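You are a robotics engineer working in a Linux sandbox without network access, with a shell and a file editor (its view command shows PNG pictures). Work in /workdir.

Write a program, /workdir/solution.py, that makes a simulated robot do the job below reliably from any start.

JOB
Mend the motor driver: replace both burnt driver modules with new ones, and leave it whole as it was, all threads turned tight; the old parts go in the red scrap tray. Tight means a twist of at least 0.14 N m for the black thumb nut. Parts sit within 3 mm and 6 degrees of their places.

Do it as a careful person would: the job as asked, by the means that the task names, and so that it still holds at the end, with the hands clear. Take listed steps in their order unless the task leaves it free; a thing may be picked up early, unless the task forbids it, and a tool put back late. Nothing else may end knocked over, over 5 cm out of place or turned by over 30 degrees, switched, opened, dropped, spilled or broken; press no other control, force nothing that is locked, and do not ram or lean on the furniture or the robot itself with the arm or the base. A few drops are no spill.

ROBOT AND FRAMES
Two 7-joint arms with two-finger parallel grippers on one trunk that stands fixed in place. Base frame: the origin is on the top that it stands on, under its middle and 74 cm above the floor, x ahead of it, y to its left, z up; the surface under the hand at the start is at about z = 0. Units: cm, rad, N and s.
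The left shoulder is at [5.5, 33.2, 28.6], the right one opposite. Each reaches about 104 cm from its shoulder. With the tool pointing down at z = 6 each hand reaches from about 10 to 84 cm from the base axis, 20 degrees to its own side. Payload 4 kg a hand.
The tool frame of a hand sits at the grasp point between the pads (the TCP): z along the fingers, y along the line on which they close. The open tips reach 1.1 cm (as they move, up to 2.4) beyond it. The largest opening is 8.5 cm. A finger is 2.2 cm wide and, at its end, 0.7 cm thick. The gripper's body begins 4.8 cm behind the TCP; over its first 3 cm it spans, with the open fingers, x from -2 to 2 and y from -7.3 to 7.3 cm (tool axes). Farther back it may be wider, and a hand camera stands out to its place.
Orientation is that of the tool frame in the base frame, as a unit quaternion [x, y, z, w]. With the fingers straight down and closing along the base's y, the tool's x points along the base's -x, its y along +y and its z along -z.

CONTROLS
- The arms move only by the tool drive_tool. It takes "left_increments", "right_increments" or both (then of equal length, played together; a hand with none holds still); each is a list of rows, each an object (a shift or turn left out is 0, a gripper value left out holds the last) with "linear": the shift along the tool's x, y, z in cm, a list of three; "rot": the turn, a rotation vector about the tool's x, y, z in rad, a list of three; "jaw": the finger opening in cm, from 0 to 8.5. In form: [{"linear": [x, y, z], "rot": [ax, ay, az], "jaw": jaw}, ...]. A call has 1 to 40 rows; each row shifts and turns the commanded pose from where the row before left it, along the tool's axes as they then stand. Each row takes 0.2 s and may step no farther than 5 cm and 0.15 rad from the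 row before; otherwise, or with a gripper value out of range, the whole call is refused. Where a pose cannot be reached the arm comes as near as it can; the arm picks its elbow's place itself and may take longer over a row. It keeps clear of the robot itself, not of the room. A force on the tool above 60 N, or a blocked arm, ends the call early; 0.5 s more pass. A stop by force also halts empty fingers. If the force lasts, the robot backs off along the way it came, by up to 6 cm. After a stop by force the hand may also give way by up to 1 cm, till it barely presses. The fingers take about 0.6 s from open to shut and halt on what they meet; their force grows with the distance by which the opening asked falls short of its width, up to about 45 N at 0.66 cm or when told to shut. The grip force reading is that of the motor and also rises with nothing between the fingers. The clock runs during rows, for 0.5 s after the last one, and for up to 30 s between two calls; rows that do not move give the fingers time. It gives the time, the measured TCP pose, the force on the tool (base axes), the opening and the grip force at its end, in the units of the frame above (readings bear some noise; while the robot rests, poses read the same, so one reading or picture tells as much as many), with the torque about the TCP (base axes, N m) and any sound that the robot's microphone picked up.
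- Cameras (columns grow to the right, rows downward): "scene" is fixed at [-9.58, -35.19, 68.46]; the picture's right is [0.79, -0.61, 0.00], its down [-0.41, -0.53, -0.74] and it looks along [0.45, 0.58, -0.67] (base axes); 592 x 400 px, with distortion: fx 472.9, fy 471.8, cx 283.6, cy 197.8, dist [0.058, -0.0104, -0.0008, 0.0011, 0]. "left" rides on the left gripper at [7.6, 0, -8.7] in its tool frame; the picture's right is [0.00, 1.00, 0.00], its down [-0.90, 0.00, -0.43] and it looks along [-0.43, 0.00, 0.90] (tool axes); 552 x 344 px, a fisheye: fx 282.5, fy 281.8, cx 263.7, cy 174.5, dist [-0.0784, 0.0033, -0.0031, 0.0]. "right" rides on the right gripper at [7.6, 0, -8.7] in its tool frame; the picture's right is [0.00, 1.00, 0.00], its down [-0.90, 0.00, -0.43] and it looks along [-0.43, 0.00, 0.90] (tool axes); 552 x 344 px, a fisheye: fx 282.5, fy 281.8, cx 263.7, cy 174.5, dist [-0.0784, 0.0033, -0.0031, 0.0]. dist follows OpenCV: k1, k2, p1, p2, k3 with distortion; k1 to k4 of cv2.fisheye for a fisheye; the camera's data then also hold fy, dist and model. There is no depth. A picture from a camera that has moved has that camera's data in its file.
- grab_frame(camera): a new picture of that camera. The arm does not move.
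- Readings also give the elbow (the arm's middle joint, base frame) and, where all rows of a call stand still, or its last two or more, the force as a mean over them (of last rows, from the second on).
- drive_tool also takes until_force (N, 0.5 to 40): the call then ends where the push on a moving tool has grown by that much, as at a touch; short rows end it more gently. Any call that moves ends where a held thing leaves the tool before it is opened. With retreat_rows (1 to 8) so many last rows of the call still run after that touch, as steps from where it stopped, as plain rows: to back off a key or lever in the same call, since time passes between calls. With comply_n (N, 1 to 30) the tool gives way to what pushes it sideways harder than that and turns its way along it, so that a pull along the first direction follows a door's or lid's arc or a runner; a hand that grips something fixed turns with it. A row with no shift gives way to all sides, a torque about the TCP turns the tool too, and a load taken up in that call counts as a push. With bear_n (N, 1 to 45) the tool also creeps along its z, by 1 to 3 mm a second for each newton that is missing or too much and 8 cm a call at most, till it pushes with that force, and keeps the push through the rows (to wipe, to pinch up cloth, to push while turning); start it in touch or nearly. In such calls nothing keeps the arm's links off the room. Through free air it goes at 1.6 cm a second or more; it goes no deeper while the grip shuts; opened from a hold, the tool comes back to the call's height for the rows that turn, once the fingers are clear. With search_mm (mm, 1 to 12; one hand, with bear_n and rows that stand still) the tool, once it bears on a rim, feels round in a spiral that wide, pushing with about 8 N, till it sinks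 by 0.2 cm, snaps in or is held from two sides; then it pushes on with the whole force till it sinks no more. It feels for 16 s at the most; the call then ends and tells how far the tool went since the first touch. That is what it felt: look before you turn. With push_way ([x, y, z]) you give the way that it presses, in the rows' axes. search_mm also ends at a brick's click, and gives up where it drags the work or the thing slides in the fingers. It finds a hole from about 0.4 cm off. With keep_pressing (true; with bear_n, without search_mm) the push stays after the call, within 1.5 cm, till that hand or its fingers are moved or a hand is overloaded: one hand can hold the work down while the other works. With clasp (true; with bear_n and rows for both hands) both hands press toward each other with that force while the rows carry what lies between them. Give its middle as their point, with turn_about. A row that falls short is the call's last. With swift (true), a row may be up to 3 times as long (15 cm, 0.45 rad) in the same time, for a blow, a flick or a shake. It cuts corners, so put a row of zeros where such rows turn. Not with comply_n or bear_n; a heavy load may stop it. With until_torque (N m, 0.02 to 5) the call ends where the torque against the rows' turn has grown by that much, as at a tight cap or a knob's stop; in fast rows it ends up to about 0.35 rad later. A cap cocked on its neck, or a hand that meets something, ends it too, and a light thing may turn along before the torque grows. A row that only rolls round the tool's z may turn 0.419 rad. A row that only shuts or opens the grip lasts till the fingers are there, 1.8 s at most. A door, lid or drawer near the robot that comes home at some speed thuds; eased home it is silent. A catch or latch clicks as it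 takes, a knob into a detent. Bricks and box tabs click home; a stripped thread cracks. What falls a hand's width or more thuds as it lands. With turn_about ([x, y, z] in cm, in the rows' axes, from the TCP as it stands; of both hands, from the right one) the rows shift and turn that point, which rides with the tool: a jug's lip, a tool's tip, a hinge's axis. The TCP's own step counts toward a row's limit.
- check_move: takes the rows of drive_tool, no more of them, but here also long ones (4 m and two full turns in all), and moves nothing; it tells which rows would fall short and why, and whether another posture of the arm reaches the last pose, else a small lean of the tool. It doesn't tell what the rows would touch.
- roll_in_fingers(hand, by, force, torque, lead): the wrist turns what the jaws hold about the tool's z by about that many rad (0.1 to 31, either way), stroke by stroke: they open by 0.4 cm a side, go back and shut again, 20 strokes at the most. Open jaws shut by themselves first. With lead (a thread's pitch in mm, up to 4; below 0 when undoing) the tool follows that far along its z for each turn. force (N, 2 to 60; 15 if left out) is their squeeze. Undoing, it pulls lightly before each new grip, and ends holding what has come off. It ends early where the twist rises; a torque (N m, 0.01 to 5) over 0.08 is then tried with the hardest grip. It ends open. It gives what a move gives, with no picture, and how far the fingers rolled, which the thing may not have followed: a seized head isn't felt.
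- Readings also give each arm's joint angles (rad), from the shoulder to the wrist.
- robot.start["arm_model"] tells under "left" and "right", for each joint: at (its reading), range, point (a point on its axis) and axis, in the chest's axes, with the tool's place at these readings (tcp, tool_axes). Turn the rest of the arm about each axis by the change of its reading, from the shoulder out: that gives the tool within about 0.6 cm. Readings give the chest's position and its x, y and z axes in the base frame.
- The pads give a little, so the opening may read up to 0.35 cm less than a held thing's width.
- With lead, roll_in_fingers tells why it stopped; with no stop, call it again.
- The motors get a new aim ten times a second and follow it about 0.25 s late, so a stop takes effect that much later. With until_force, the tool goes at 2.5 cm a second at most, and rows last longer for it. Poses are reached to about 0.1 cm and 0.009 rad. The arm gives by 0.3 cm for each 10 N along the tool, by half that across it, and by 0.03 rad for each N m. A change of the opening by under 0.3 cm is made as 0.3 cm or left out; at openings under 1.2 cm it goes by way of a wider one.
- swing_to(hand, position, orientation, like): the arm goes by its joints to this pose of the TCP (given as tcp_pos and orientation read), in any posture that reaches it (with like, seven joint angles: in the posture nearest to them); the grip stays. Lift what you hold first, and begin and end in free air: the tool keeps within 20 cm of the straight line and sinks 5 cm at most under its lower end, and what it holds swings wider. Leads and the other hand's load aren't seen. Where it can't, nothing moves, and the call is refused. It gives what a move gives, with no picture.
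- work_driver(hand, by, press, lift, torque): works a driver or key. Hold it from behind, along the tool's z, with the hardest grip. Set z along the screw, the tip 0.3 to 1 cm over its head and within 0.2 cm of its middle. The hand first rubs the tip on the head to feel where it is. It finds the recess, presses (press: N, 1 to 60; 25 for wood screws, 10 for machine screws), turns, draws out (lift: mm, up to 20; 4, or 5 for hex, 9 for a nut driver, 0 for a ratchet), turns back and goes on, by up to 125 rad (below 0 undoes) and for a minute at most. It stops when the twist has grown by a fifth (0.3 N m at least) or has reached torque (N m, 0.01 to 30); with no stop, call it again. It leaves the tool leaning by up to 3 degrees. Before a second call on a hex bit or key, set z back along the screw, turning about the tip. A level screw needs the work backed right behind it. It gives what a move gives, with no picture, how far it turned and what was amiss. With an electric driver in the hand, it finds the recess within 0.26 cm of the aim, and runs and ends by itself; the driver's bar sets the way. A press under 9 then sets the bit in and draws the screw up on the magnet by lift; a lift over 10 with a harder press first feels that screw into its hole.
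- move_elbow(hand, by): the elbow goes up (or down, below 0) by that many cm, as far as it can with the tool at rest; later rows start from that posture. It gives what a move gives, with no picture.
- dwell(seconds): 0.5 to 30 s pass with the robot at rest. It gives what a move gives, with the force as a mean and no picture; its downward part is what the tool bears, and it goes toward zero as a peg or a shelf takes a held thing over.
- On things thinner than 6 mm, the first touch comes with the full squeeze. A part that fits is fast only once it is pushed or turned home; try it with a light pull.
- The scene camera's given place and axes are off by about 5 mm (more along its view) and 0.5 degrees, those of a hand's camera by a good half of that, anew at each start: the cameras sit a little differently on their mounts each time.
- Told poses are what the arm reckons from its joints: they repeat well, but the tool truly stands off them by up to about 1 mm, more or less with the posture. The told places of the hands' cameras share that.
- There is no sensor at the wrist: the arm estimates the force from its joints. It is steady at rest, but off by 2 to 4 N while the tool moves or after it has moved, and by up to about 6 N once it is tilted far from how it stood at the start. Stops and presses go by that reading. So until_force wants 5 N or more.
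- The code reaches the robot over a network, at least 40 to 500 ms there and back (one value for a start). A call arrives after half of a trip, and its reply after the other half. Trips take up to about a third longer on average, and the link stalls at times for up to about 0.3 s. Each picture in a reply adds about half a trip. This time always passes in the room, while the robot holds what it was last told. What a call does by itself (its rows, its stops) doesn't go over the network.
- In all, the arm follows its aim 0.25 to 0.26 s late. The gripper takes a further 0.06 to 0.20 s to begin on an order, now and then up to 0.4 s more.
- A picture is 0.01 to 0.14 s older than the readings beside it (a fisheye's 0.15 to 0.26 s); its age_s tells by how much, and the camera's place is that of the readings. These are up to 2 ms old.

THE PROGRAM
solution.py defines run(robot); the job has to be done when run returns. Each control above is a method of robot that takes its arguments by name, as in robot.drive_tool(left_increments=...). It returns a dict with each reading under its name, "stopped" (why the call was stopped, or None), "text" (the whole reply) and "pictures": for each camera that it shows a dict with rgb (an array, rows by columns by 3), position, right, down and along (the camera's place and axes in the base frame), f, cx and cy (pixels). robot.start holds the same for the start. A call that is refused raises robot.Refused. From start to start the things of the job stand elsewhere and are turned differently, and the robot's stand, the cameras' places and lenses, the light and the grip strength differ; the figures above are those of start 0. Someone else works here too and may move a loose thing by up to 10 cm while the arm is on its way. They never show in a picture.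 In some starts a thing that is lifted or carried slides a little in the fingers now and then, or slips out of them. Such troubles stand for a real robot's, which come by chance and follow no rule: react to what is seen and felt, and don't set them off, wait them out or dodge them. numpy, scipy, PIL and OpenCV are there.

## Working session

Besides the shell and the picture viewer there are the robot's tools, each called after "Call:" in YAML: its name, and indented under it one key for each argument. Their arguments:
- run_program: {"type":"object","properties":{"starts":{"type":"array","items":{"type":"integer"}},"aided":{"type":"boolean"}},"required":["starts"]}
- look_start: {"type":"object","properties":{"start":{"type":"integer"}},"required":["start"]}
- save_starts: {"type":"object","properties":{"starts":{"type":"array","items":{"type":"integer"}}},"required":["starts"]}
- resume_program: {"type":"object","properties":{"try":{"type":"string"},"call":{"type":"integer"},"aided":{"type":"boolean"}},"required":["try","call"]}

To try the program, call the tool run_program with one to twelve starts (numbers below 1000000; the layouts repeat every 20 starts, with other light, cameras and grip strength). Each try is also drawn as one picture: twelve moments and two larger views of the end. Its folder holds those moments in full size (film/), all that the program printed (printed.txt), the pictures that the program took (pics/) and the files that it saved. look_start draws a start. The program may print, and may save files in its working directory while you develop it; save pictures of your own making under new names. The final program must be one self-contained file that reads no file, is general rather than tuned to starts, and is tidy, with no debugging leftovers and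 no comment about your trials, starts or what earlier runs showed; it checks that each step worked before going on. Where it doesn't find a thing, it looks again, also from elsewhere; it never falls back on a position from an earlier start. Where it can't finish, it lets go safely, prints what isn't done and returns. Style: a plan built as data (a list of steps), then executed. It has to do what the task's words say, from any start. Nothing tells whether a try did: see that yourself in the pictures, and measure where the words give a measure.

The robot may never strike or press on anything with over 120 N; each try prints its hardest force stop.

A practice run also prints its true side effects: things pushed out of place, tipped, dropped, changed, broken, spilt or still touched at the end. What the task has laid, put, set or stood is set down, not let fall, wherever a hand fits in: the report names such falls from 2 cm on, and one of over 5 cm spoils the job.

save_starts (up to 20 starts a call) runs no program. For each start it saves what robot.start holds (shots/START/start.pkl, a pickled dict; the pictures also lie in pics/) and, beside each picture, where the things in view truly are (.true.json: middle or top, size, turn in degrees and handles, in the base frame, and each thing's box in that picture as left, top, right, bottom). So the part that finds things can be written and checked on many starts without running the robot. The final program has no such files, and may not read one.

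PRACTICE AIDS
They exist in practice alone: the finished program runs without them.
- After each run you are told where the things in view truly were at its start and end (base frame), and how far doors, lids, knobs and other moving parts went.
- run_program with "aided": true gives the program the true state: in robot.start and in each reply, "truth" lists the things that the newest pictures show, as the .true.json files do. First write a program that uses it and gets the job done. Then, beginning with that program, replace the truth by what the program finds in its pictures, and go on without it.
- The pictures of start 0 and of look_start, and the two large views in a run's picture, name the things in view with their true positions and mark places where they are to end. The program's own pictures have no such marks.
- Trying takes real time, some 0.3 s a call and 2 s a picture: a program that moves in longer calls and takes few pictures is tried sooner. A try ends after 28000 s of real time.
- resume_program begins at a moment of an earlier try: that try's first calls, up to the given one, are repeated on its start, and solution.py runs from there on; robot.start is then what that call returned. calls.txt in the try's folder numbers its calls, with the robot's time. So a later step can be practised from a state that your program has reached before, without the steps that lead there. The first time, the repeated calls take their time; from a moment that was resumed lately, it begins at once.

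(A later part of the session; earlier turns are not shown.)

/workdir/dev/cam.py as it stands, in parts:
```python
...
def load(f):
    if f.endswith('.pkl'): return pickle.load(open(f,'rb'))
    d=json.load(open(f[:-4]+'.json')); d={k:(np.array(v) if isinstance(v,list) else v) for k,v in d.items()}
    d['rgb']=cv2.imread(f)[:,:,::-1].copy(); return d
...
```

```bash
cd /workdir && ls && ls dev runs && cat dev/base.py && cat dev/e7.py && cat dev/cam.py
```

```text
dev
pics
runs
shots
solution.py
start0
tmp
dev:
base.py
cam.py
e1.py
e2.py
e3.py
e4.py
e5.py
e6.py
e7.py
mont.py

runs:
002_start0
003_start0
004_start0
005_start0
005_start9
006_start9
007_start9
008_start0
009_start3
009_start9
010_start3
011_start0
011_start17
011_start3
011_start9
import numpy as np, cv2, pickle, json, time
from scipy.spatial.transform import Rotation as Rot
np.set_printoptions(suppress=True, precision=3, linewidth=200)

def down(yaw=0.0, pitch=0.0, roll=0.0):
    return Rot.from_euler('ZYX', [yaw, pitch, roll], degrees=True).as_matrix() @ np.diag([-1.0, 1.0, -1.0])

CAM = np.array([7.6, 0, -8.7]); ALONG = np.array([-0.43, 0, 0.903])
def tr(r, *names):
    out = [t for t in r.get('truth') or [] if any(n in t['name'] for n in names) and 'centre' in t]
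    for t in out: print('   TRUE', t['name'], t['centre'], t.get('yaw'), t.get('tilt'))
    return out

def swing_twist(R0, R1):
    z0, z1 = R0[:, 2], R1[:, 2]
    ax = np.cross(z0, z1); sw = ax / (np.linalg.norm(ax) + 1e-12) * np.arctan2(np.linalg.norm(ax), z0 @ z1)
    M = (Rot.from_rotvec(sw).as_matrix() @ R0).T @ R1
    return sw, np.arctan2(M[1, 0], M[0, 0])

class Arm:
    def __init__(s, robot, hand):
        s.r, s.h = robot, hand
        s.sg = 1 if hand == 'left' else -1
        s.last = robot.start
        s.sync()
    def sync(s):
        s.p, s.R, s.var = s.pos, s.rot, 1.0
    @property
    def pos(s): return np.array(s.last[s.h + '_tcp_pos'], float)
    @property
    def rot(s): return Rot.from_quat(s.last[s.h + '_orientation']).as_matrix()
    @property
    def force(s): return np.array(s.last[s.h + '_ft_force'], float)
    @property
    def torque(s): return np.array(s.last[s.h + '_ft_torque'], float)
    @property
    def q(s): return np.array(s.last[s.h + '_joint angles'], float)
    @property
    def width(s): return s.last[s.h + '_grip_width']
    def rows(s, p0, R0, p1, R1, step=4.0, turn=0.14, jaw=None):
        sw, tw = swing_twist(R0, R1)
        n = int(max(1, np.ceil(np.linalg.norm(p1 - p0) / step), np.ceil((np.linalg.norm(sw) + abs(tw)) / turn)))
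        Rs = [Rot.from_rotvec(sw * i / n).as_matrix() @ R0 @ Rot.from_euler('z', tw * i / n).as_matrix() for i in range(n + 1)]
        out = []
        for A, B in zip(Rs, Rs[1:]):
            row = {'linear': (A.T @ (p1 - p0) / n).tolist(), 'rot': Rot.from_matrix(A.T @ B).as_rotvec().tolist()}
            if jaw is not None: row['jaw'] = jaw
            out.append(row)
        return out
    def state(s, tag):
        r = s.last
        print(f"{s.h[0]} {tag} -> {s.pos} F {s.force} T {s.torque} w {s.width} g {r[s.h+'_grip_force']} q7 {s.q[6]} el {np.round(r[s.h+'_elbow'])} t {r['t']} {(r['stopped'] or '')[:110]}", {k: v for k, v in r.items() if not k.startswith(('left', 'right', 'chest', 'text', 'truth', 'pictures', 'stop', 'hardest')) and k != 't'} or '')
    def drive(s, rows, tag=None, **kw):
        for i in range(0, len(rows), 40):
            s.last = s.r.drive_tool(**{s.h + '_increments': rows[i:i + 40]}, **kw)
            if s.last['stopped']: break
        for row in rows:
            s.p = s.p + s.R @ np.array(row.get('linear', [0, 0, 0])); s.R = s.R @ Rot.from_rotvec(row.get('rot', [0, 0, 0])).as_matrix()
        if s.last['stopped'] or 'bear_n' in kw: s.sync()
        if tag: s.state(tag)
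        return s.last
    def go(s, p, R=None, step=4.0, jaw=None, check=True, **kw):
        p = np.array(p, float); R = s.R if R is None else R
        s.var += (np.linalg.norm(p - s.p) / 10) ** 2
        res = s.drive(s.rows(s.p, s.R, p, R, step, jaw=jaw), **kw)
        s.state(f"go {p} err {s.pos-p} {np.round(np.degrees(Rot.from_matrix(s.rot@R.T).as_rotvec()),1)}")
        k = 1.0 if np.linalg.norm(s.pos - p) > 0.3 else s.var / (s.var + 1)
        s.p = s.p + k * (s.pos - s.p); s.R = s.R @ Rot.from_rotvec(k * Rot.from_matrix(s.R.T @ s.rot).as_rotvec()).as_matrix(); s.var = max(k, 0.15)
        if check and not kw and np.linalg.norm(s.pos - p) > 0.8: raise RuntimeError('short')
        return res
    def shift(s, d, step=4.0, **kw):
        d = np.array(d, float)
        return s.drive(s.rows(s.p, s.R, s.p + d, s.R, step), f'shift {d}', **kw)
    def jaw(s, w, n=1):
        return s.drive([{'jaw': w}] * n, f'jaw {w}')
    def spin(s, a):
        n = int(np.ceil(abs(a) / 0.41))
        return [{'rot': [0, 0, a / n]}] * n if n else []
    def wind(s, q7, tag='wind'):
        q = s.q; d = s.sg * (q7 - q[6]); q[6] = q7
        R = s.rot @ Rot.from_euler('z', d).as_matrix(); p = s.pos
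        s.last = s.r.swing_to(hand=s.h, position=p.tolist(), orientation=Rot.from_matrix(R).as_quat().tolist(), like=q.tolist())
        s.state(tag); s.sync()
    def face(s, R):
        q7 = (s.q[6] + s.sg * swing_twist(s.rot, R)[1] + np.pi) % (2 * np.pi) - np.pi
        if abs(q7 - s.q[6]) > 0.9: s.wind(np.clip(q7, -2.8, 2.8))
    def elbow(s, by=20):
        s.last = s.r.move_elbow(hand=s.h, by=by); s.state('elbow'); s.sync()
    def to(s, p, R, **kw):
        s.face(R); s.go(p, R, **kw)
    def look(s, target, R, dist, **kw):
        return s.to(np.array(target) - R @ (CAM + ALONG * dist), R, **kw)
    def snap(s, name):
        res = s.r.grab_frame(camera=s.h)
        pic = res['pictures'][s.h]
        pic = dict(pic); pic['tcp'] = s.pos; pic['R'] = s.rot; pic['truth'] = res.get('truth'); pic['width'] = s.width; pic['q'] = s.q
        pickle.dump(pic, open(name + '.pkl', 'wb'))
        return pic
    def roll(s, **kw):
        s.last = s.r.roll_in_fingers(hand=s.h, **kw); s.state(f'roll {kw}'); s.sync(); return s.last
def run(robot):
    a = Arm(robot, 'right'); l = Arm(robot, 'left')
    C = np.array(tr(robot.start, 'chassis')[0]['centre']) * [1, 1, 0]
    mods = tr(robot.start, 'module')
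    a.go([min(a.pos[0], C[0] + 3), a.pos[1], 21]); a.wind(0.0)
    a.go([28, -55, 21]); a.elbow()
    l.go(C + [0, 8, 20]); l.elbow()
    l.look(C + [0, 0, 7.5], down(90), 28); l.snap('cal0')
    l.look(C + [0, 0, 7.5], down(90), 20); l.snap('cal1')
    l.look(C + [0, 0, 7.5], down(180), 20); l.snap('cal2')
    l.look(C + [-6, -19, 1], down(180), 30); l.snap('survey')
    for i, m in enumerate(mods[:2]):
        l.look(m['centre'], down(180), 19); l.snap(f'mod{i}_180')
        l.look(m['centre'], down(225), 19); l.snap(f'mod{i}_225')
    l.go(C + [0, 0, 14]); l.elbow()
    l.look(C + [0, 0, 7.5], down(270), 20); l.snap('cal3')
    for k, dy in enumerate([-7.8, 7.8]):
        l.to(C + [0, dy, 13], down(90), jaw=2.9); l.elbow(); l.snap(f'nut{k}_above')
        l.go(C + [0, dy, 10.1], down(90), step=2)
        for i in range(8):
            l.drive([{'jaw': 1.2}] + l.spin(-4.1), f'stroke{i}')
            l.drive([{'jaw': 2.7}] + l.spin(4.1) + [{'linear': [0, 0, -0.06]}], 'back')
        l.snap(f'nut{k}_loose')
        r = l.roll(by=-15, force=30, lead=-1.0)
        if 'come off' not in (r['stopped'] or ''): return
        l.shift([0, 0, 1.5])
        tr(l.snap(f'nut{k}_up'), 'nut', 'chassis')
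        l.go(C + [4, dy * 0.5, 12.5], down(90)); l.elbow()
        l.go(C + [9, dy * 0.5, 12], down(90))
        l.go(C + [9, dy * 0.5, 4.3], down(90))
        l.shift([0, 0, -1.3], until_force=5)
        l.jaw(2.9)
        l.snap(f'nut{k}_down')
        l.go(C + [9, dy * 0.5, 12]); l.snap(f'nut{k}_left')
    for name, z0, z1, y in [('guard', 6.6, 7.5, 25.5), ('fan', 5.4, 6.6, 19.5), ('sink', 3.6, 5.4, 13.5)]:
        l.go(C + [0, 5, 12], jaw=8.5); l.elbow()
        l.look(C + [0, 0, z1], down(90), 22); tr(l.snap(name + '_top'), 'sink', 'fan', 'nut')
        l.go(C + [0, 0, 11], down(90), jaw=5.4)
        l.go(C + [0, 0, z0 + 0.15 + 2.25], down(90), step=2)
        l.jaw(3.5)
        l.snap(name + '_grip')
        l.shift([0, 0, 8.8 - z0], step=1)
        tr(l.snap(name + '_up'), 'sink', 'fan')
        l.go(C + [2.5, 19, 11.3], down(180))
        l.go(C + [2.5, y, 7.0], down(180))
        l.go(C + [2.5, y, 4.0], down(180))
        l.shift([0, 0, -1.3], until_force=5)
        l.jaw(5.4)
        l.snap(name + '_down')
        l.go(C + [2.5, y, 12], down(180))
        tr(l.snap(name + '_left'), 'sink', 'fan')
    l.go(C + [0, 19.5, 13], jaw=8.5); tr(l.snap('mat'), 'sink', 'fan')
    l.look(C + [0, 0, 3], down(180, 0), 21); tr(l.snap('open_180'), 'module', 'chassis')
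    l.look(C + [0, 0, 3], down(180, 25), 20); l.snap('open_top')
    l.look(C + [0, 0, 3], down(90, 0), 21); l.snap('open_90')
    l.go(C + [0, 0, 12], down(90))
import numpy as np, cv2, pickle, json
def load(f):
    if f.endswith('.pkl'): return pickle.load(open(f,'rb'))
    d=json.load(open(f[:-4]+'.json')); d={k:(np.array(v) if isinstance(v,list) else v) for k,v in d.items()}
    d['rgb']=cv2.imread(f)[:,:,::-1].copy(); return d
def axes(p): return np.array([p['right'],p['down'],p['along']])
def project(p,P):
    c=(np.asarray(P,float)-p['position'])@axes(p).T
    r=np.hypot(c[...,0],c[...,1])+1e-12; th=np.arctan2(r,c[...,2]); k=p['dist']
    d=th*(1+k[0]*th**2+k[1]*th**4+k[2]*th**6+k[3]*th**8)
    return np.stack([p['cx']+p['f']*d*c[...,0]/r,p['cy']+p['fy']*d*c[...,1]/r],-1)
def ray(p,uv):
    uv=np.asarray(uv,float); x=(uv[...,0]-p['cx'])/p['f']; y=(uv[...,1]-p['cy'])/p['fy']
    d=np.hypot(x,y)+1e-12; th=d.copy(); k=p['dist']
    for _ in range(20): th=d/(1+k[0]*th**2+k[1]*th**4+k[2]*th**6+k[3]*th**8)
    return np.stack([np.sin(th)*x/d,np.sin(th)*y/d,np.cos(th)],-1)@axes(p)
def onz(p,uv,z):
    r=ray(p,uv); return p['position']+r*((z-p['position'][2])/r[...,2])[...,None]
def ortho(p,c,half,z,res=0.05,grid=1.0):
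    """up=+x, left=+y"""
    hx,hy=half
    xs=c[0]+np.arange(hx,-hx,-res); ys=c[1]+np.arange(hy,-hy,-res)
    X,Y=np.meshgrid(xs,ys,indexing='ij')
    uv=project(p,np.stack([X,Y,np.full_like(X,z)],-1)).astype(np.float32)
    im=cv2.remap(np.ascontiguousarray(p['rgb'][:,:,::-1]),uv[...,0],uv[...,1],cv2.INTER_CUBIC)
    if grid:
        for g in np.arange(-np.floor(hx/grid)*grid,hx,grid):
            r=int(round((hx-g)/res)); cv2.line(im,(0,r),(8,r),(0,255,255),1); cv2.putText(im,f'{g:g}',(10,r+4),0,0.35,(0,255,255),1)
            for h in np.arange(-np.floor(hy/grid)*grid,hy,grid):
                cv2.circle(im,(int(round((hy-h)/res)),r),1,(255,0,255),-1)
        for h in np.arange(-np.floor(hy/grid)*grid,hy,grid):
            q=int(round((hy-h)/res)); cv2.line(im,(q,0),(q,8),(0,255,255),1); cv2.putText(im,f'{h:g}',(q-6,20),0,0.35,(0,255,255),1)
    return im
```

View /workdir/start0/pics/000_scene.png

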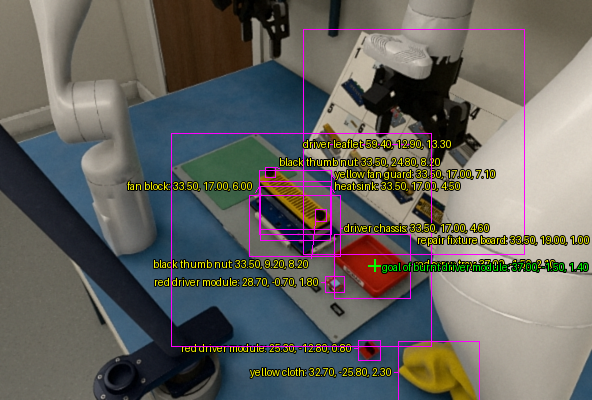

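```bash
cd /workdir && python3 -c "
import pickle,json
s=pickle.load(open('shots/0/start.pkl','rb'))
print(s.keys())
print(json.dumps(s['arm_model']))
print(s['text'][:1500])
"; cat dev/mont.py; cat runs/011_start3/printed.txt | cut -c1-220 | head -70
```

```text
dict_keys(['stopped', 'text', 't', 'left_tcp_pos', 'left_orientation', 'left_ft_force', 'left_ft_torque', 'left_grip_width', 'left_grip_force', 'left_joint angles', 'left_elbow', 'right_tcp_pos', 'right_orientation', 'right_ft_force', 'right_ft_torque', 'right_grip_width', 'right_grip_force', 'right_joint angles', 'right_elbow', 'chest position', 'chest axes', 'pictures', 'arm_model'])
{"left": {"at": [-1.15087, 0.5215, -1.5584, 1.75964, 0.53075, 1.4008, 2.63492], "range": [[-3.05433, 3.05433], [-2.19911, 2.19911], [-3.05433, 3.05433], [0.03491, 2.53073], [-3.05433, 3.05433], [-2.04204, 2.04204], [-3.05433, 3.05433]], "point": [[6.0, 33.0, -12.83], [5.51, 33.22, 0.0], [9.2, 43.05, 18.24], [13.25, 52.11, 36.8], [31.02, 41.68, 33.6], [40.16, 36.62, 31.81], [40.16, 36.61, 15.07]], "axis": [[0.0, 0.0, -1.0], [-0.9131, 0.4076, 0.0], [0.2031, 0.4549, 0.8671], [0.3422, 0.7967, -0.4982], [0.863, -0.4762, -0.1688], [0.4833, 0.8755, 0.0009], [0.0007, 0.0006, -1.0]], "slides": [false, false, false, false, false, false, false], "tcp": [40.17, 36.62, 0.86], "tool_axes": [[-1.0, -0.0023, -0.0007], [-0.0023, 1.0, 0.0006], [0.0007, 0.0006, -1.0]]}, "right": {"at": [0.69551, 0.32201, -0.08988, 1.50604, 0.0288, 1.31493, 2.3541], "range": [[-3.05433, 3.05433], [-2.19911, 2.19911], [-3.05433, 3.05433], [0.03491, 2.53073], [-3.05433, 3.05433], [-2.04204, 2.04204], [-3.05433, 3.05433]], "point": [[6.0, -33.0, -12.83], [6.34, -33.41, 0.0], [11.87, -29.63, 19.96], [16.53, -24.91, 39.93], [30.3, -10.16, 34.67], [37.51, -2.88, 31.99], [37.49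, -2.87, 15.24]], "axis": [[0.0, 0.0, 1.0], [-0.6408, 0.7677, 0.0], [-0.243, -0.2029, -0.9486], [-0.7036, 0.71, 0.0284], [-0.6821, -0.686, 0.2533], [-0.7091, 0.7052, 0.0005], [0.0005, -0.0003, 1.0]], "slides": [false, false, false, false, false, false, false], "tcp": [37.48, -2.86, 1.04], "tool_axes": [[-1.0, -0.0007, 0.0005], [-0.0007, 1.0, 0.0003], [-0.0005, 0.0003, -1.0]]}}
t: 0.0
left_tcp_pos: [40.18, 36.64, 29.45]
left_orientation: [-0.002, 1.0, 0.0, 0.0]
left_ft_force: [0.0, 0.0, 0.0]
left_ft_torque: [0.0, -0.01, -0.02]
left_grip_width: 8.53
left_grip_force: 0.0
left_joint angles: [-1.15, 0.522, -1.559, 1.759, 0.531, 1.401, 2.635]
left_elbow: [13.19, 52.09, 65.4]
right_tcp_pos: [37.46, -2.86, 29.61]
right_orientation: [-0.001, 1.0, 0.0, 0.0]
right_ft_force: [0.0, 0.2, -0.2]
right_ft_torque: [0.0, 0.0, 0.01]
right_grip_width: 8.53
right_grip_force: 0.0
right_joint angles: [0.696, 0.323, -0.089, 1.506, 0.03, 1.314, 2.354]
right_elbow: [16.48, -24.9, 68.5]
chest position: [-0.01, -0.01, 28.6]
chest axes: [[1.0, 0.0004, 0.0], [-0.0004, 1.0, 0.0], [0.0, 0.0, 1.0]]
import sys, pickle, cv2, numpy as np
out, scale, cols = sys.argv[1], float(sys.argv[2]), int(sys.argv[3])
ims=[]
for f in sys.argv[4:]:
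    crop=None
    if '@' in f:
        f,c=f.split('@'); crop=list(map(int,c.split(',')))
    im = pickle.load(open(f,'rb'))['rgb'][:,:,::-1] if f.endswith('.pkl') else cv2.imread(f)
    if crop: im=im[crop[1]:crop[3],crop[0]:crop[2]]
    im=cv2.resize(np.ascontiguousarray(im),None,fx=scale,fy=scale,interpolation=cv2.INTER_CUBIC)
    cv2.putText(im,'/'.join(f.split('/')[-2:])[-34:],(4,14),cv2.FONT_HERSHEY_SIMPLEX,0.45,(0,255,255),1)
    ims.append(im)
H=max(i.shape[0] for i in ims); W=max(i.shape[1] for i in ims)
ims=[np.pad(i,((0,H-i.shape[0]),(0,W-i.shape[1]),(0,0))) for i in ims]
while len(ims)%cols: ims.append(np.zeros_like(ims[0]))
cv2.imwrite(out,np.vstack([np.hstack(ims[i:i+cols]) for i in range(0,len(ims),cols)]))
   TRUE driver chassis [28.5, 17.0, 4.6] -90.0 0
   TRUE red driver module [19.2, 3.2, 1.8] -79.0 0
   TRUE red driver module [19.0, -12.3, 0.8] -140.0 0
r go [31.5  -4.45 21.  ] err [ 0.   -0.01  0.02] [ 0.  -0.1  0. ] -> [31.5  -4.46 21.02] F [ 0.5 -0.2  0.6] T [ 0.07  0.12 -0.14] w 8.51 g 0.0 q7 2.155 el [ 17. -27.  69.] t 1.6  
r wind -> [31.46 -4.45 21.01] F [-0.7 -0.4  0.2] T [ 0.02 -0.13 -0.02] w 8.51 g 0.1 q7 0.009 el [ 17. -27.  69.] t 8.8  
r go [ 28. -55.  21.] err [-0.22 -0.06 -0.09] [ 0.1 -0.1 -0.5] -> [ 27.78 -55.06  20.91] F [0.5 1.4 0.8] T [-0.25  0.11 -0.01] w 8.51 g 0.0 q7 1.859 el [ 11. -36.  70.] t 12.3  
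r elbow -> [ 27.83 -54.99  21.04] F [-0.1  1.   0. ] T [-0.22 -0.06 -0.02] w 8.51 g 0.0 q7 1.854 el [ 11. -36.  70.] t 13.4  
l go [28.5 25.  20. ] err [-0.05  0.02  0.01] [ 0.3 -0.2 -0. ] -> [28.45 25.02 20.01] F [-1.1 -0.4 -2.6] T [ 0.07 -0.11 -0.12] w 8.51 g 0.1 q7 -2.717 el [ 3. 14. 66.] t 15.6  
l elbow -> [28.48 25.04 20.01] F [-0.7 -0.7 -2.7] T [ 0.   -0.09 -0.13] w 8.51 g 0.1 q7 -2.944 el [ 3. 21. 69.] t 17.1  
l wind -> [28.54 25.05 19.95] F [ 0.  -0.2 -0.5] T [-0.04  0.02 -0.04] w 8.51 g 0.0 q7 1.742 el [ 3. 21. 69.] t 31.6  
l go [28.5   12.56  24.084] err [-0.09  -0.01  -0.024] [ 0.1  0.1 -0.2] -> [28.41 12.55 24.06] F [ 0.5 -0.8 -2.1] T [ 0.08  0.15 -0.05] w 8.51 g 0.0 q7 1.499 el [-1. 15. 66.] t 33.3  
l go [28.5  16.   16.86] err [-0.06  0.05  0.07] [-0.2  0.3 -0.2] -> [28.44 16.05 16.93] F [-0.5 -1.6  0.3] T [ 0.27 -0.13 -0.07] w 8.51 g 0.0 q7 1.682 el [ 3. 14. 66.] t 34.9  
l wind -> [28.45 16.07 16.92] F [-0.1 -0.5  0. ] T [ 0.08 -0.01 -0.13] w 8.51 g 0.0 q7 0.079 el [ 3. 15. 67.] t 40.9  
l go [29.5  17.   16.86] err [-0.04 -0.02  0.06] [0. 0. 0.] -> [29.46 16.98 16.92] F [-0.1 -0.6  0.9] T [ 0.04  0.02 -0.05] w 8.51 g 0.0 q7 0.106 el [ 4. 15. 67.] t 41.8  
l go [27.8  -2.   19.39] err [-0.08 -0.01 -0.11] [ 0.5 -0.1  0. ] -> [27.72 -2.01 19.28] F [-0.3 -0.4 -1.2] T [ 0.03  0.04 -0.01] w 8.51 g 0.1 q7 -0.295 el [-0.  7. 61.] t 44.0  
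l go [19.77   3.2   10.257] err [ 0.06  -0.01   0.033] [0. 0. 0.] -> [19.83  3.19 10.29] F [-0.1 -0.5  0.7] T [0.12 0.03 0.04] w 8.51 g 0.0 q7 -0.169 el [-5.  8. 61.] t 46.1  
l go [19.603  3.603 10.257] err [-0.043 -0.023  0.013] [-0.2 -0.1  0. ] -> [19.56  3.58 10.27] F [ 0.2 -0.9  0.7] T [ 0.14 -0.01  0.02] w 8.51 g 0.1 q7 -0.895 el [-6.  7. 59.] t 48.5  
l go [ 19.57  -12.3     9.257] err [-0.02  -0.06   0.003] [ 0.5  0.3 -0.1] -> [ 19.55 -12.36   9.26] F [-0.2  0.6  0.2] T [-0.04  0.05 -0.07] w 8.51 g 0.1 q7 -0.579 el [-3.  2. 56.] t 50.9  
l go [ 19.403 -11.897   9.257] err [-0.033 -0.073  0.043] [-0.4 -0.   0.4] -> [ 19.37 -11.97   9.3 ] F [-0.3  0.5 -1.6] T [-0.04 -0.02 -0.04] w 8.51 g 0.0 q7 -1.361 el [-3.  3. 57.] t 53.2  
l go [28.5 17.  14. ] err [ 0.02  0.12 -0.12] [-0.2 -0.   0. ] -> [28.52 17.12 13.88] F [ 0.2 -0.6 -1.3] T [ 0.07 -0.16 -0.22] w 8.51 g 0.1 q7 -0.742 el [ 7. 17. 68.] t 56.1  
l elbow -> [28.59 17.05 13.9 ] F [ 0.3 -0.4 -1.2] T [ 0.09 -0.05 -0.17] w 8.51 g 0.1 q7 -0.983 el [ 9. 22. 69.] t 57.8  
l go [28.5  18.   16.86] err [0.   0.02 0.03] [0.  0.2 0. ] -> [28.5  18.02 16.89] F [-0.1 -1.  -1.4] T [ 0.21 -0.06 -0.21] w 8.51 g 0.0 q7 -1.78 el [ 6. 23. 70.] t 59.8  
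l wind -> [28.51 18.04 16.91] F [0.9 0.4 1.7] T [-0.01  0.2   0.01] w 8.51 g 0.1 q7 1.302 el [ 7. 25. 70.] t 70.0  
l go [28.5  9.2 13. ] err [ 0.   -0.03 -0.1 ] [0.1 0.2 0. ] -> [28.5   9.17 12.9 ] F [ 0.3 -0.1  0.5] T [ 0.1   0.11 -0.09] w 2.92 g 0.1 q7 1.312 el [ 8. 15. 67.] t 71.5  
l elbow -> [28.51  9.16 12.95] F [ 0.7  0.7 -0.5] T [-0.07  0.06 -0.12] w 2.92 g 0.2 q7 1.065 el [11. 20. 68.] t 73.3  
l go [28.5  9.2 10.1] err [-0.02  0.09  0.02] [0.  0.2 0.2] -> [28.48  9.29 10.12] F [ 0.6 -1.5 -0.4] T [0.29 0.23 0.  ] w 2.92 g 0.1 q7 1.124 el [13. 18. 67.] t 74.9  
l stroke0 -> [28.49  9.2  10.13] F [ 0.3  0.7 -0.5] T [ 0.09  0.1  -0.08] w 1.89 g 44.2 q7 -2.089 el [ 1. -4. 49.] t 79.7  
l back -> [28.44  9.18 10.21] F [ 0.2  2.  -1.2] T [-0.17  0.01 -0.1 ] w 2.69 g 0.1 q7 -0.185 el [31. 32. 62.] t 83.8 stopped in row 12 (left hand): the arm was blocked; the commanded pose is now the measured one {'the l
l stroke1 -> [28.4   9.14 10.16] F [-0.4  2.2 -0.7] T [ 0.14  0.29 -0.03] w 1.89 g 44.0 q7 -2.332 el [ 2.  1. 56.] t 88.0  {'the left upper arm leant on something, up to 48 N': ''}
l back -> [28.59  9.33 10.29] F [ 0.3 -1.3 -0.9] T [ 0.27 -0.05 -0.11] w 2.69 g 0.0 q7 -0.667 el [31. 32. 62.] t 91.7 stopped in row 11 (left hand): the arm was blocked (upper arm on something outside); the commanded pos
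l stroke2 -> [28.61  9.26 10.2 ] F [-0.3 -2.  -1.5] T [ 0.21 -0.07 -0.11] w 2.0 g 56.8 q7 -2.628 el [ 1. -4. 47.] t 95.8  {'the left upper arm leant on something, up to 42 N': ''}
l back -> [28.62  9.34 10.37] F [ 0.4 -1.8 -0.5] T [ 0.36  0.09 -0.14] w 2.69 g 0.0 q7 -0.644 el [30. 32. 63.] t 99.8  
l stroke3 -> [28.53  9.26 10.41] F [-2.3 -0.4 -1. ] T [ 0.    0.24 -0.12] w 1.89 g 44.6 q7 -2.621 el [ 1. -5. 46.] t 103.7  
l back -> [28.56  9.35 10.41] F [ 0.  -0.3  0.1] T [ 0.1   0.15 -0.11] w 2.69 g 0.1 q7 -0.62 el [30. 32. 63.] t 107.7  
l stroke4 -> [28.63  9.25 10.36] F [-1.2 -1.5 -0.6] T [ 0.27  0.08 -0.07] w 1.89 g 43.6 q7 -2.602 el [ 1. -5. 46.] t 111.8  
l back -> [28.64  9.39 10.51] F [ 0.9  0.  -1.6] T [-0.1   0.11 -0.08] w 2.69 g 0.1 q7 -0.593 el [30. 32. 64.] t 115.8  
l stroke5 -> [28.58  9.21 10.42] F [-0.6 -0.7 -0.2] T [ 0.09  0.07 -0.01] w 1.89 g 56.4 q7 -2.601 el [ 1. -5. 45.] t 119.9  
l back -> [28.63  9.36 10.58] F [-0.8 -0.8 -1.4] T [ 0.19 -0.09 -0.1 ] w 2.76 g 0.1 q7 -0.576 el [29. 31. 64.] t 124.0  
l stroke6 -> [28.58  9.26 10.52] F [-1.3 -1.1 -1.2] T [ 0.05  0.35 -0.09] w 1.89 g 56.2 q7 -2.592 el [ 1. -6. 45.] t 128.0  
l back -> [28.57  9.29 10.62] F [-0.1 -1.4 -1. ] T [ 0.23 -0.03 -0.09] w 2.76 g 0.0 q7 -0.559 el [28. 31. 64.] t 132.1  
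l stroke7 -> [28.61  9.25 10.62] F [-2.2 -2.4 -0.4] T [ 0.06  0.08 -0.04] w 1.89 g 56.8 q7 -2.574 el [ 1. -6. 44.] t 136.0  
l back -> [28.63  9.32 10.7 ] F [ 0.   0.4 -2.1] T [-0.05  0.07 -0.04] w 2.69 g 0.0 q7 -0.527 el [28. 31. 64.] t 140.4  
l roll {'by': -15, 'force': 30, 'lead': -1.0} -> [28.59  9.22 11.35] F [ 0.1 -0.9 -0.5] T [ 0.06  0.02 -0.17] w 1.89 g 56.7 q7 -3.007 el [ 3.  5. 60.] t 170.0 it has come off its thread and is still held {'fingers rolled
l shift [0.  0.  1.5] -> [28.52  9.23 12.8 ] F [ 0.9 -0.5 -2. ] T [ 0.18  0.18 -0.2 ] w 1.89 g 56.4 q7 -2.991 el [ 1.  4. 59.] t 171.0  
   TRUE black thumb nut [28.5, 24.8, 8.2] -89.0 0
   TRUE black thumb nut [28.6, 9.2, 10.8] 2.0 1
   TRUE driver chassis [28.5, 17.0, 4.6] -89.0 0
l go [32.5 13.1 12.5] err [-2.23 -2.01  0.18] [  0.3  -0.2 -49.4] -> [30.27 11.09 12.68] F [-0.8  0.7 -1. ] T [-0.06 -0.1  -0.03] w 1.89 g 56.6 q7 -3.056 el [10. -9. 30.] t 173.5  
Traceback (most recent call last):
  File "solution.py", line 128, in run
    l.go(C + [4, dy * 0.5, 12.5], down(90)); l.elbow()
    ~~~~^^^^^^^^^^^^^^^^^^^^^^^^^^^^^^^^^^^
  File "solution.py", line 69, in go
    if check and not kw and np.linalg.norm(s.pos - p) > 0.8: raise RuntimeError('short')
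                                                             ^^^^^^^^^^^^^^^^^^^^^^^^^^^
RuntimeError: short
```

```bash
cd /workdir && cut -c1-200 runs/011_start17/printed.txt | head -16; cat > dev/kin.py <<'EOF'
import numpy as np, pickle
from scipy.spatial.transform import Rotation as Rot
np.set_printoptions(suppress=True, precision=2, linewidth=200)
START=pickle.load(open('/workdir/shots/0/start.pkl','rb'))
def down(yaw=0.0, pitch=0.0, roll=0.0):
    return Rot.from_euler('ZYX', [yaw, pitch, roll], degrees=True).as_matrix() @ np.diag([-1.0, 1.0, -1.0])
class Kin:
    def __init__(s,hand):
        m=START['arm_model'][hand]; s.hand=hand
        s.at=np.array(m['at']); s.P=np.array(m['point'])+[0,0,28.6]; s.A=np.array(m['axis']); s.A/=np.linalg.norm(s.A,axis=1)[:,None]
        s.tcp=np.array(m['tcp'])+[0,0,28.6]; s.R=np.array(m['tool_axes']).T; s.rng=np.array(m['range'])
    def fk(s,q):
        R=np.eye(3); t=np.zeros(3); P=[];A=[]
        for i in range(7):
            P.append(R@s.P[i]+t); A.append(R@s.A[i])
            Ri=Rot.from_rotvec(s.A[i]*(q[i]-s.at[i])).as_matrix()
            t=R@(s.P[i]-Ri@s.P[i])+t; R=R@Ri
        return R@s.tcp+t,R@s.R,np.array(P),np.array(A)
    def step(s,q,p,R,it=4):
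        q=q.copy()
        for _ in range(it):
            p0,R0,P,A=s.fk(q)
            J=np.vstack([np.cross(A,p0-P).T/100,A.T])
            e=np.r_[(p-p0)/100,Rot.from_matrix(R@R0.T).as_rotvec()]
            q+=J.T@np.linalg.solve(J@J.T+1e-6*np.eye(6),e)
        return q
    def move(s,q,p,R,n=20):
        p0,R0,_,_=s.fk(q); w=Rot.from_matrix(R@R0.T).as_rotvec()
        for i in range(1,n+1): q=s.step(q,p0+(p-p0)*i/n,Rot.from_rotvec(w*i/n).as_matrix()@R0,2)
        return s.step(q,p,R)
    def roll(s,q,a,n=20):
        p0,R0,_,_=s.fk(q)
        for i in range(1,n+1): q=s.step(q,p0,R0@Rot.from_euler('z',a*i/n).as_matrix(),2)
        return q
    def swivel(s,q):
        _,_,P,_=s.fk(q); S,E,W=P[1],P[3],P[5]
        u=(W-S)/np.linalg.norm(W-S); up=np.array([0,0,1.])-u*u[2]; up/=np.linalg.norm(up); out=np.cross(up,u)*(1 if s.hand=='left' else -1)
        return np.degrees(np.arctan2((E-S)@out,(E-S)@up))
    def to_swivel(s,q,phi):
        p,R,_,_=s.fk(q)
        for _ in range(200):
            d=phi-s.swivel(q)
            if abs(d)<0.5: break
            p0,R0,P,A=s.fk(q); J=np.vstack([np.cross(A,p0-P).T/100,A.T]); n=np.linalg.svd(J)[2][-1]
            g=(s.swivel(q+1e-3*n)-s.swivel(q))/1e-3
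            q=s.step(q+n*np.clip(d/g,-.1,.1),p,R,2)
        return q
    def show(s,q,tag=''):
        p,R,P,A=s.fk(q); print(tag,'tcp',p,'el',P[3].round(),'sw',round(s.swivel(q)),'q',q)
if __name__=='__main__':
    k=Kin('left'); q=k.at.copy(); k.show(q)
    q=k.move(q,np.array([28.5,25,20]),down(0)); k.show(q,'(3,14,66) -2.717?')
    q=k.to_swivel(k.move(q,np.array([28.5,9.2,10.1]),down(0)),0); k.show(q)
    q[6]-=np.pi/2; k.show(q); print(k.fk(q)[1])
    for a in [-1,-1,-1,-1]: q=k.roll(q,a); k.show(q)
EOF
python3 dev/kin.py; head -12 runs/011_start3/printed.txt | cut -c1-50 >/dev/null; python3 - <<'EOF'
import pickle
for i in [0,3,9,17]:
    s=pickle.load(open(f'/workdir/shots/{i}/start.pkl','rb')); print(i,s['left_tcp_pos'],s['left_joint angles'],s['left_elbow'],s['right_tcp_pos'],s['right_joint angles'],s['right_elbow'])
EOF
```

```text
   TRUE driver chassis [33.5, 17.0, 4.6] -90.0 0
   TRUE red driver module [20.2, 7.5, 0.8] 90.0 42
   TRUE red driver module [20.4, -2.9, 0.8] -101.0 42
r go [36.5  -0.43 21.  ] err [-0.01 -0.08 -0.08] [-0.1  0.   0. ] -> [36.49 -0.51 20.92] F [-0.4 -0.5 -0.7] T [0.24 0.   0.01] w 8.52 g 0.1 q7 2.313 el [ 18. -21.  67.] t 1.3  
r wind -> [36.44 -0.48 20.9 ] F [-0.4 -0.4 -2. ] T [-0.01  0.06 -0.06] w 8.52 g 0.1 q7 0.003 el [ 18. -21.  67.] t 9.0  
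r go [ 28. -55.  21.] err [ 0.02  0.07 -0.07] [-0.2  0.1  0. ] -> [ 28.02 -54.93  20.93] F [ 0.2 -0.3 -0.9] T [0.16 0.24 0.06] w 8.52 g 0.1 q7 1.731 el [ 12. -35.  70.] t 13.3  
r elbow -> [ 28.01 -54.94  20.94] F [ 0.1 -0.4 -1.1] T [0.18 0.23 0.07] w 8.52 g 0.1 q7 1.731 el [ 12. -35.  70.] t 14.4  
l go [33.5 25.  20. ] err [ 0.    0.02 -0.01] [0.2 0.2 0. ] -> [33.5  25.02 19.99] F [1.7 0.6 1.5] T [-0.07  0.14  0.18] w 8.52 g 0.0 q7 2.372 el [15. 44. 68.] t 16.3  
l elbow -> [33.51 25.02 20.  ] F [0.2 0.4 2.8] T [-0.13 -0.03  0.01] w 8.52 g 0.0 q7 2.623 el [12. 38. 70.] t 18.0  
l wind -> [33.52 25.02 20.02] F [1.  0.2 0.7] T [-0.13 -0.03  0.08] w 8.52 g 0.0 q7 0.993 el [13. 39. 70.] t 23.9  
l go [33.5   12.56  24.084] err [-0.07  -0.01  -0.034] [ 0.2 -0.   0. ] -> [33.43 12.55 24.05] F [-0.3  0.4  2.3] T [-0.12 -0.05 -0.02] w 8.52 g 0.1 q7 0.593 el [18. 36. 69.] t 25.6  
l go [33.5  16.   16.86] err [-0.01 -0.03  0.04] [0.  0.2 0. ] -> [33.49 15.97 16.9 ] F [0.7 0.3 0.9] T [-0.07 -0.01  0.07] w 8.52 g 0.0 q7 0.557 el [21. 37. 68.] t 27.3  
l wind -> [33.47 16.   16.87] F [-0.2 -0.7  2.1] T [ 0.08 -0.07  0.  ] w 8.52 g 0.0 q7 -1.038 el [22. 38. 67.] t 33.5  
l go [34.5  17.   16.86] err [ 0.04 -0.01 -0.02] [-0.2  0.2  0.3] -> [34.54 16.99 16.84] F [ 0.6 -0.5  1.6] T [0.07 0.02 0.04] w 8.52 g 0.1 q7 -1.011 el [22. 38. 67.] t 34.5  
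l go [32.8  -2.   19.39] err [ 0.6   6.04 -0.83] [0.1 0.3 0. ] -> [33.4   4.04 18.56] F [1.1 1.1 1.7] T [-0.23  0.18  0.09] w 8.52 g 0.1 q7 -1.703 el [38. 34. 56.] t 37.2  
Traceback (most recent call last):
(3,14,66) -2.717? tcp [28.5 25.  20. ] el [12. 45. 69.] sw 24 q [-1.03  0.33 -1.63  2.24  0.4   0.97  2.3 ]
 tcp [28.5  9.2 10.1] el [17. 22. 68.] sw 0 q [ 0.83  0.39  0.03  2.19 -0.02  0.57  2.35]
 tcp [28.5  9.2 10.1] el [17. 22. 68.] sw 0 q [ 0.83  0.39  0.03  2.19 -0.02  0.57  0.78]
[[ 0. -1.  0.]
 [-1.  0. -0.]
 [ 0.  0. -1.]]
 tcp [28.5  9.2 10.1] el [15. 19. 67.] sw -6 q [ 1.05  0.39  0.3   2.2  -0.21  0.58 -0.02]
 tcp [28.5  9.2 10.1] el [12. 16. 67.] sw -14 q [ 1.26  0.42  0.59  2.2  -0.4   0.62 -0.81]
 tcp [28.5  9.2 10.1] el [ 9. 13. 65.] sw -22 q [ 1.46  0.49  0.87  2.21 -0.6   0.69 -1.59]
 tcp [28.5  9.2 10.1] el [ 6.  8. 63.] sw -34 q [ 1.62  0.61  1.15  2.21 -0.79  0.82 -2.38]
0 [40.18, 36.64, 29.45] [-1.15, 0.522, -1.559, 1.759, 0.531, 1.401, 2.635] [13.19, 52.09, 65.4] [37.46, -2.86, 29.61] [0.696, 0.323, -0.089, 1.506, 0.03, 1.314, 2.354] [16.48, -24.9, 68.5]
3 [48.06, 41.71, 23.86] [0.553, 0.546, 1.182, 1.681, -0.525, 1.279, -2.403] [25.52, 22.01, 64.2] [45.71, -4.45, 23.95] [0.422, 0.504, -0.318, 1.44, 0.162, 1.222, 2.384] [24.59, -25.3, 65.5]
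9 [45.68, 5.53, 23.88] [0.37, 0.497, -0.368, 1.463, 0.185, 1.215, 2.379] [24.7, 26.41, 65.7] [30.59, -22.03, 36.76] [0.663, -0.115, 0.218, 1.768, 0.023, 1.484, 2.69] [2.7, -36.31, 70.4]
17 [34.15, 30.85, 36.88] [1.684, -0.419, 1.105, 1.756, 0.374, 1.581, 2.527] [8.81, 49.41, 67.2] [37.66, -0.43, 30.75] [0.792, 0.354, -0.005, 1.421, 0.0, 1.367, 2.344] [16.59, -22.99, 68.09]
```

Call:
save_starts:
  starts: [20,21,22,23,24,25,26,27,28,29,30,31,32,33,34,35,36,37,38,39]

```text
shots/20: start.pkl, pics/000_scene.true.json, pics/000_right.true.json, pics/000_left.true.json
shots/21: start.pkl, pics/000_scene.true.json, pics/000_right.true.json, pics/000_left.true.json
shots/22: start.pkl, pics/000_scene.true.json, pics/000_right.true.json, pics/000_left.true.json
shots/23: start.pkl, pics/000_scene.true.json, pics/000_right.true.json, pics/000_left.true.json
shots/24: start.pkl, pics/000_scene.true.json, pics/000_right.true.json, pics/000_left.true.json
shots/25: start.pkl, pics/000_scene.true.json, pics/000_right.true.json, pics/000_left.true.json
shots/26: start.pkl, pics/000_scene.true.json, pics/000_right.true.json, pics/000_left.true.json
shots/27: start.pkl, pics/000_scene.true.json, pics/000_right.true.json, pics/000_left.true.json
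shots/28: start.pkl, pics/000_scene.true.json, pics/000_right.true.json, pics/000_left.true.json
shots/29: start.pkl, pics/000_scene.true.json, pics/000_right.true.json, pics/000_left.true.json
shots/30: start.pkl, pics/000_scene.true.json, pics/000_right.true.json, pics/000_left.true.json
shots/31: start.pkl, pics/000_scene.true.json, pics/000_right.true.json, pics/000_left.true.json
shots/32: start.pkl, pics/000_scene.true.json, pics/000_right.true.json, pics/000_left.true.json
shots/33: start.pkl, pics/000_scene.true.json, pics/000_right.true.json, pics/000_left.true.json
shots/34: start.pkl, pics/000_scene.true.json, pics/000_right.true.json, pics/000_left.true.json
shots/35: start.pkl, pics/000_scene.true.json, pics/000_right.true.json, pics/000_left.true.json
shots/36: start.pkl, pics/000_scene.true.json, pics/000_right.true.json, pics/000_left.true.json
shots/37: start.pkl, pics/000_scene.true.json, pics/000_right.true.json, pics/000_left.true.json
shots/38: start.pkl, pics/000_scene.true.json, pics/000_right.true.json, pics/000_left.true.json
shots/39: start.pkl, pics/000_scene.true.json, pics/000_right.true.json, pics/000_left.true.json
```

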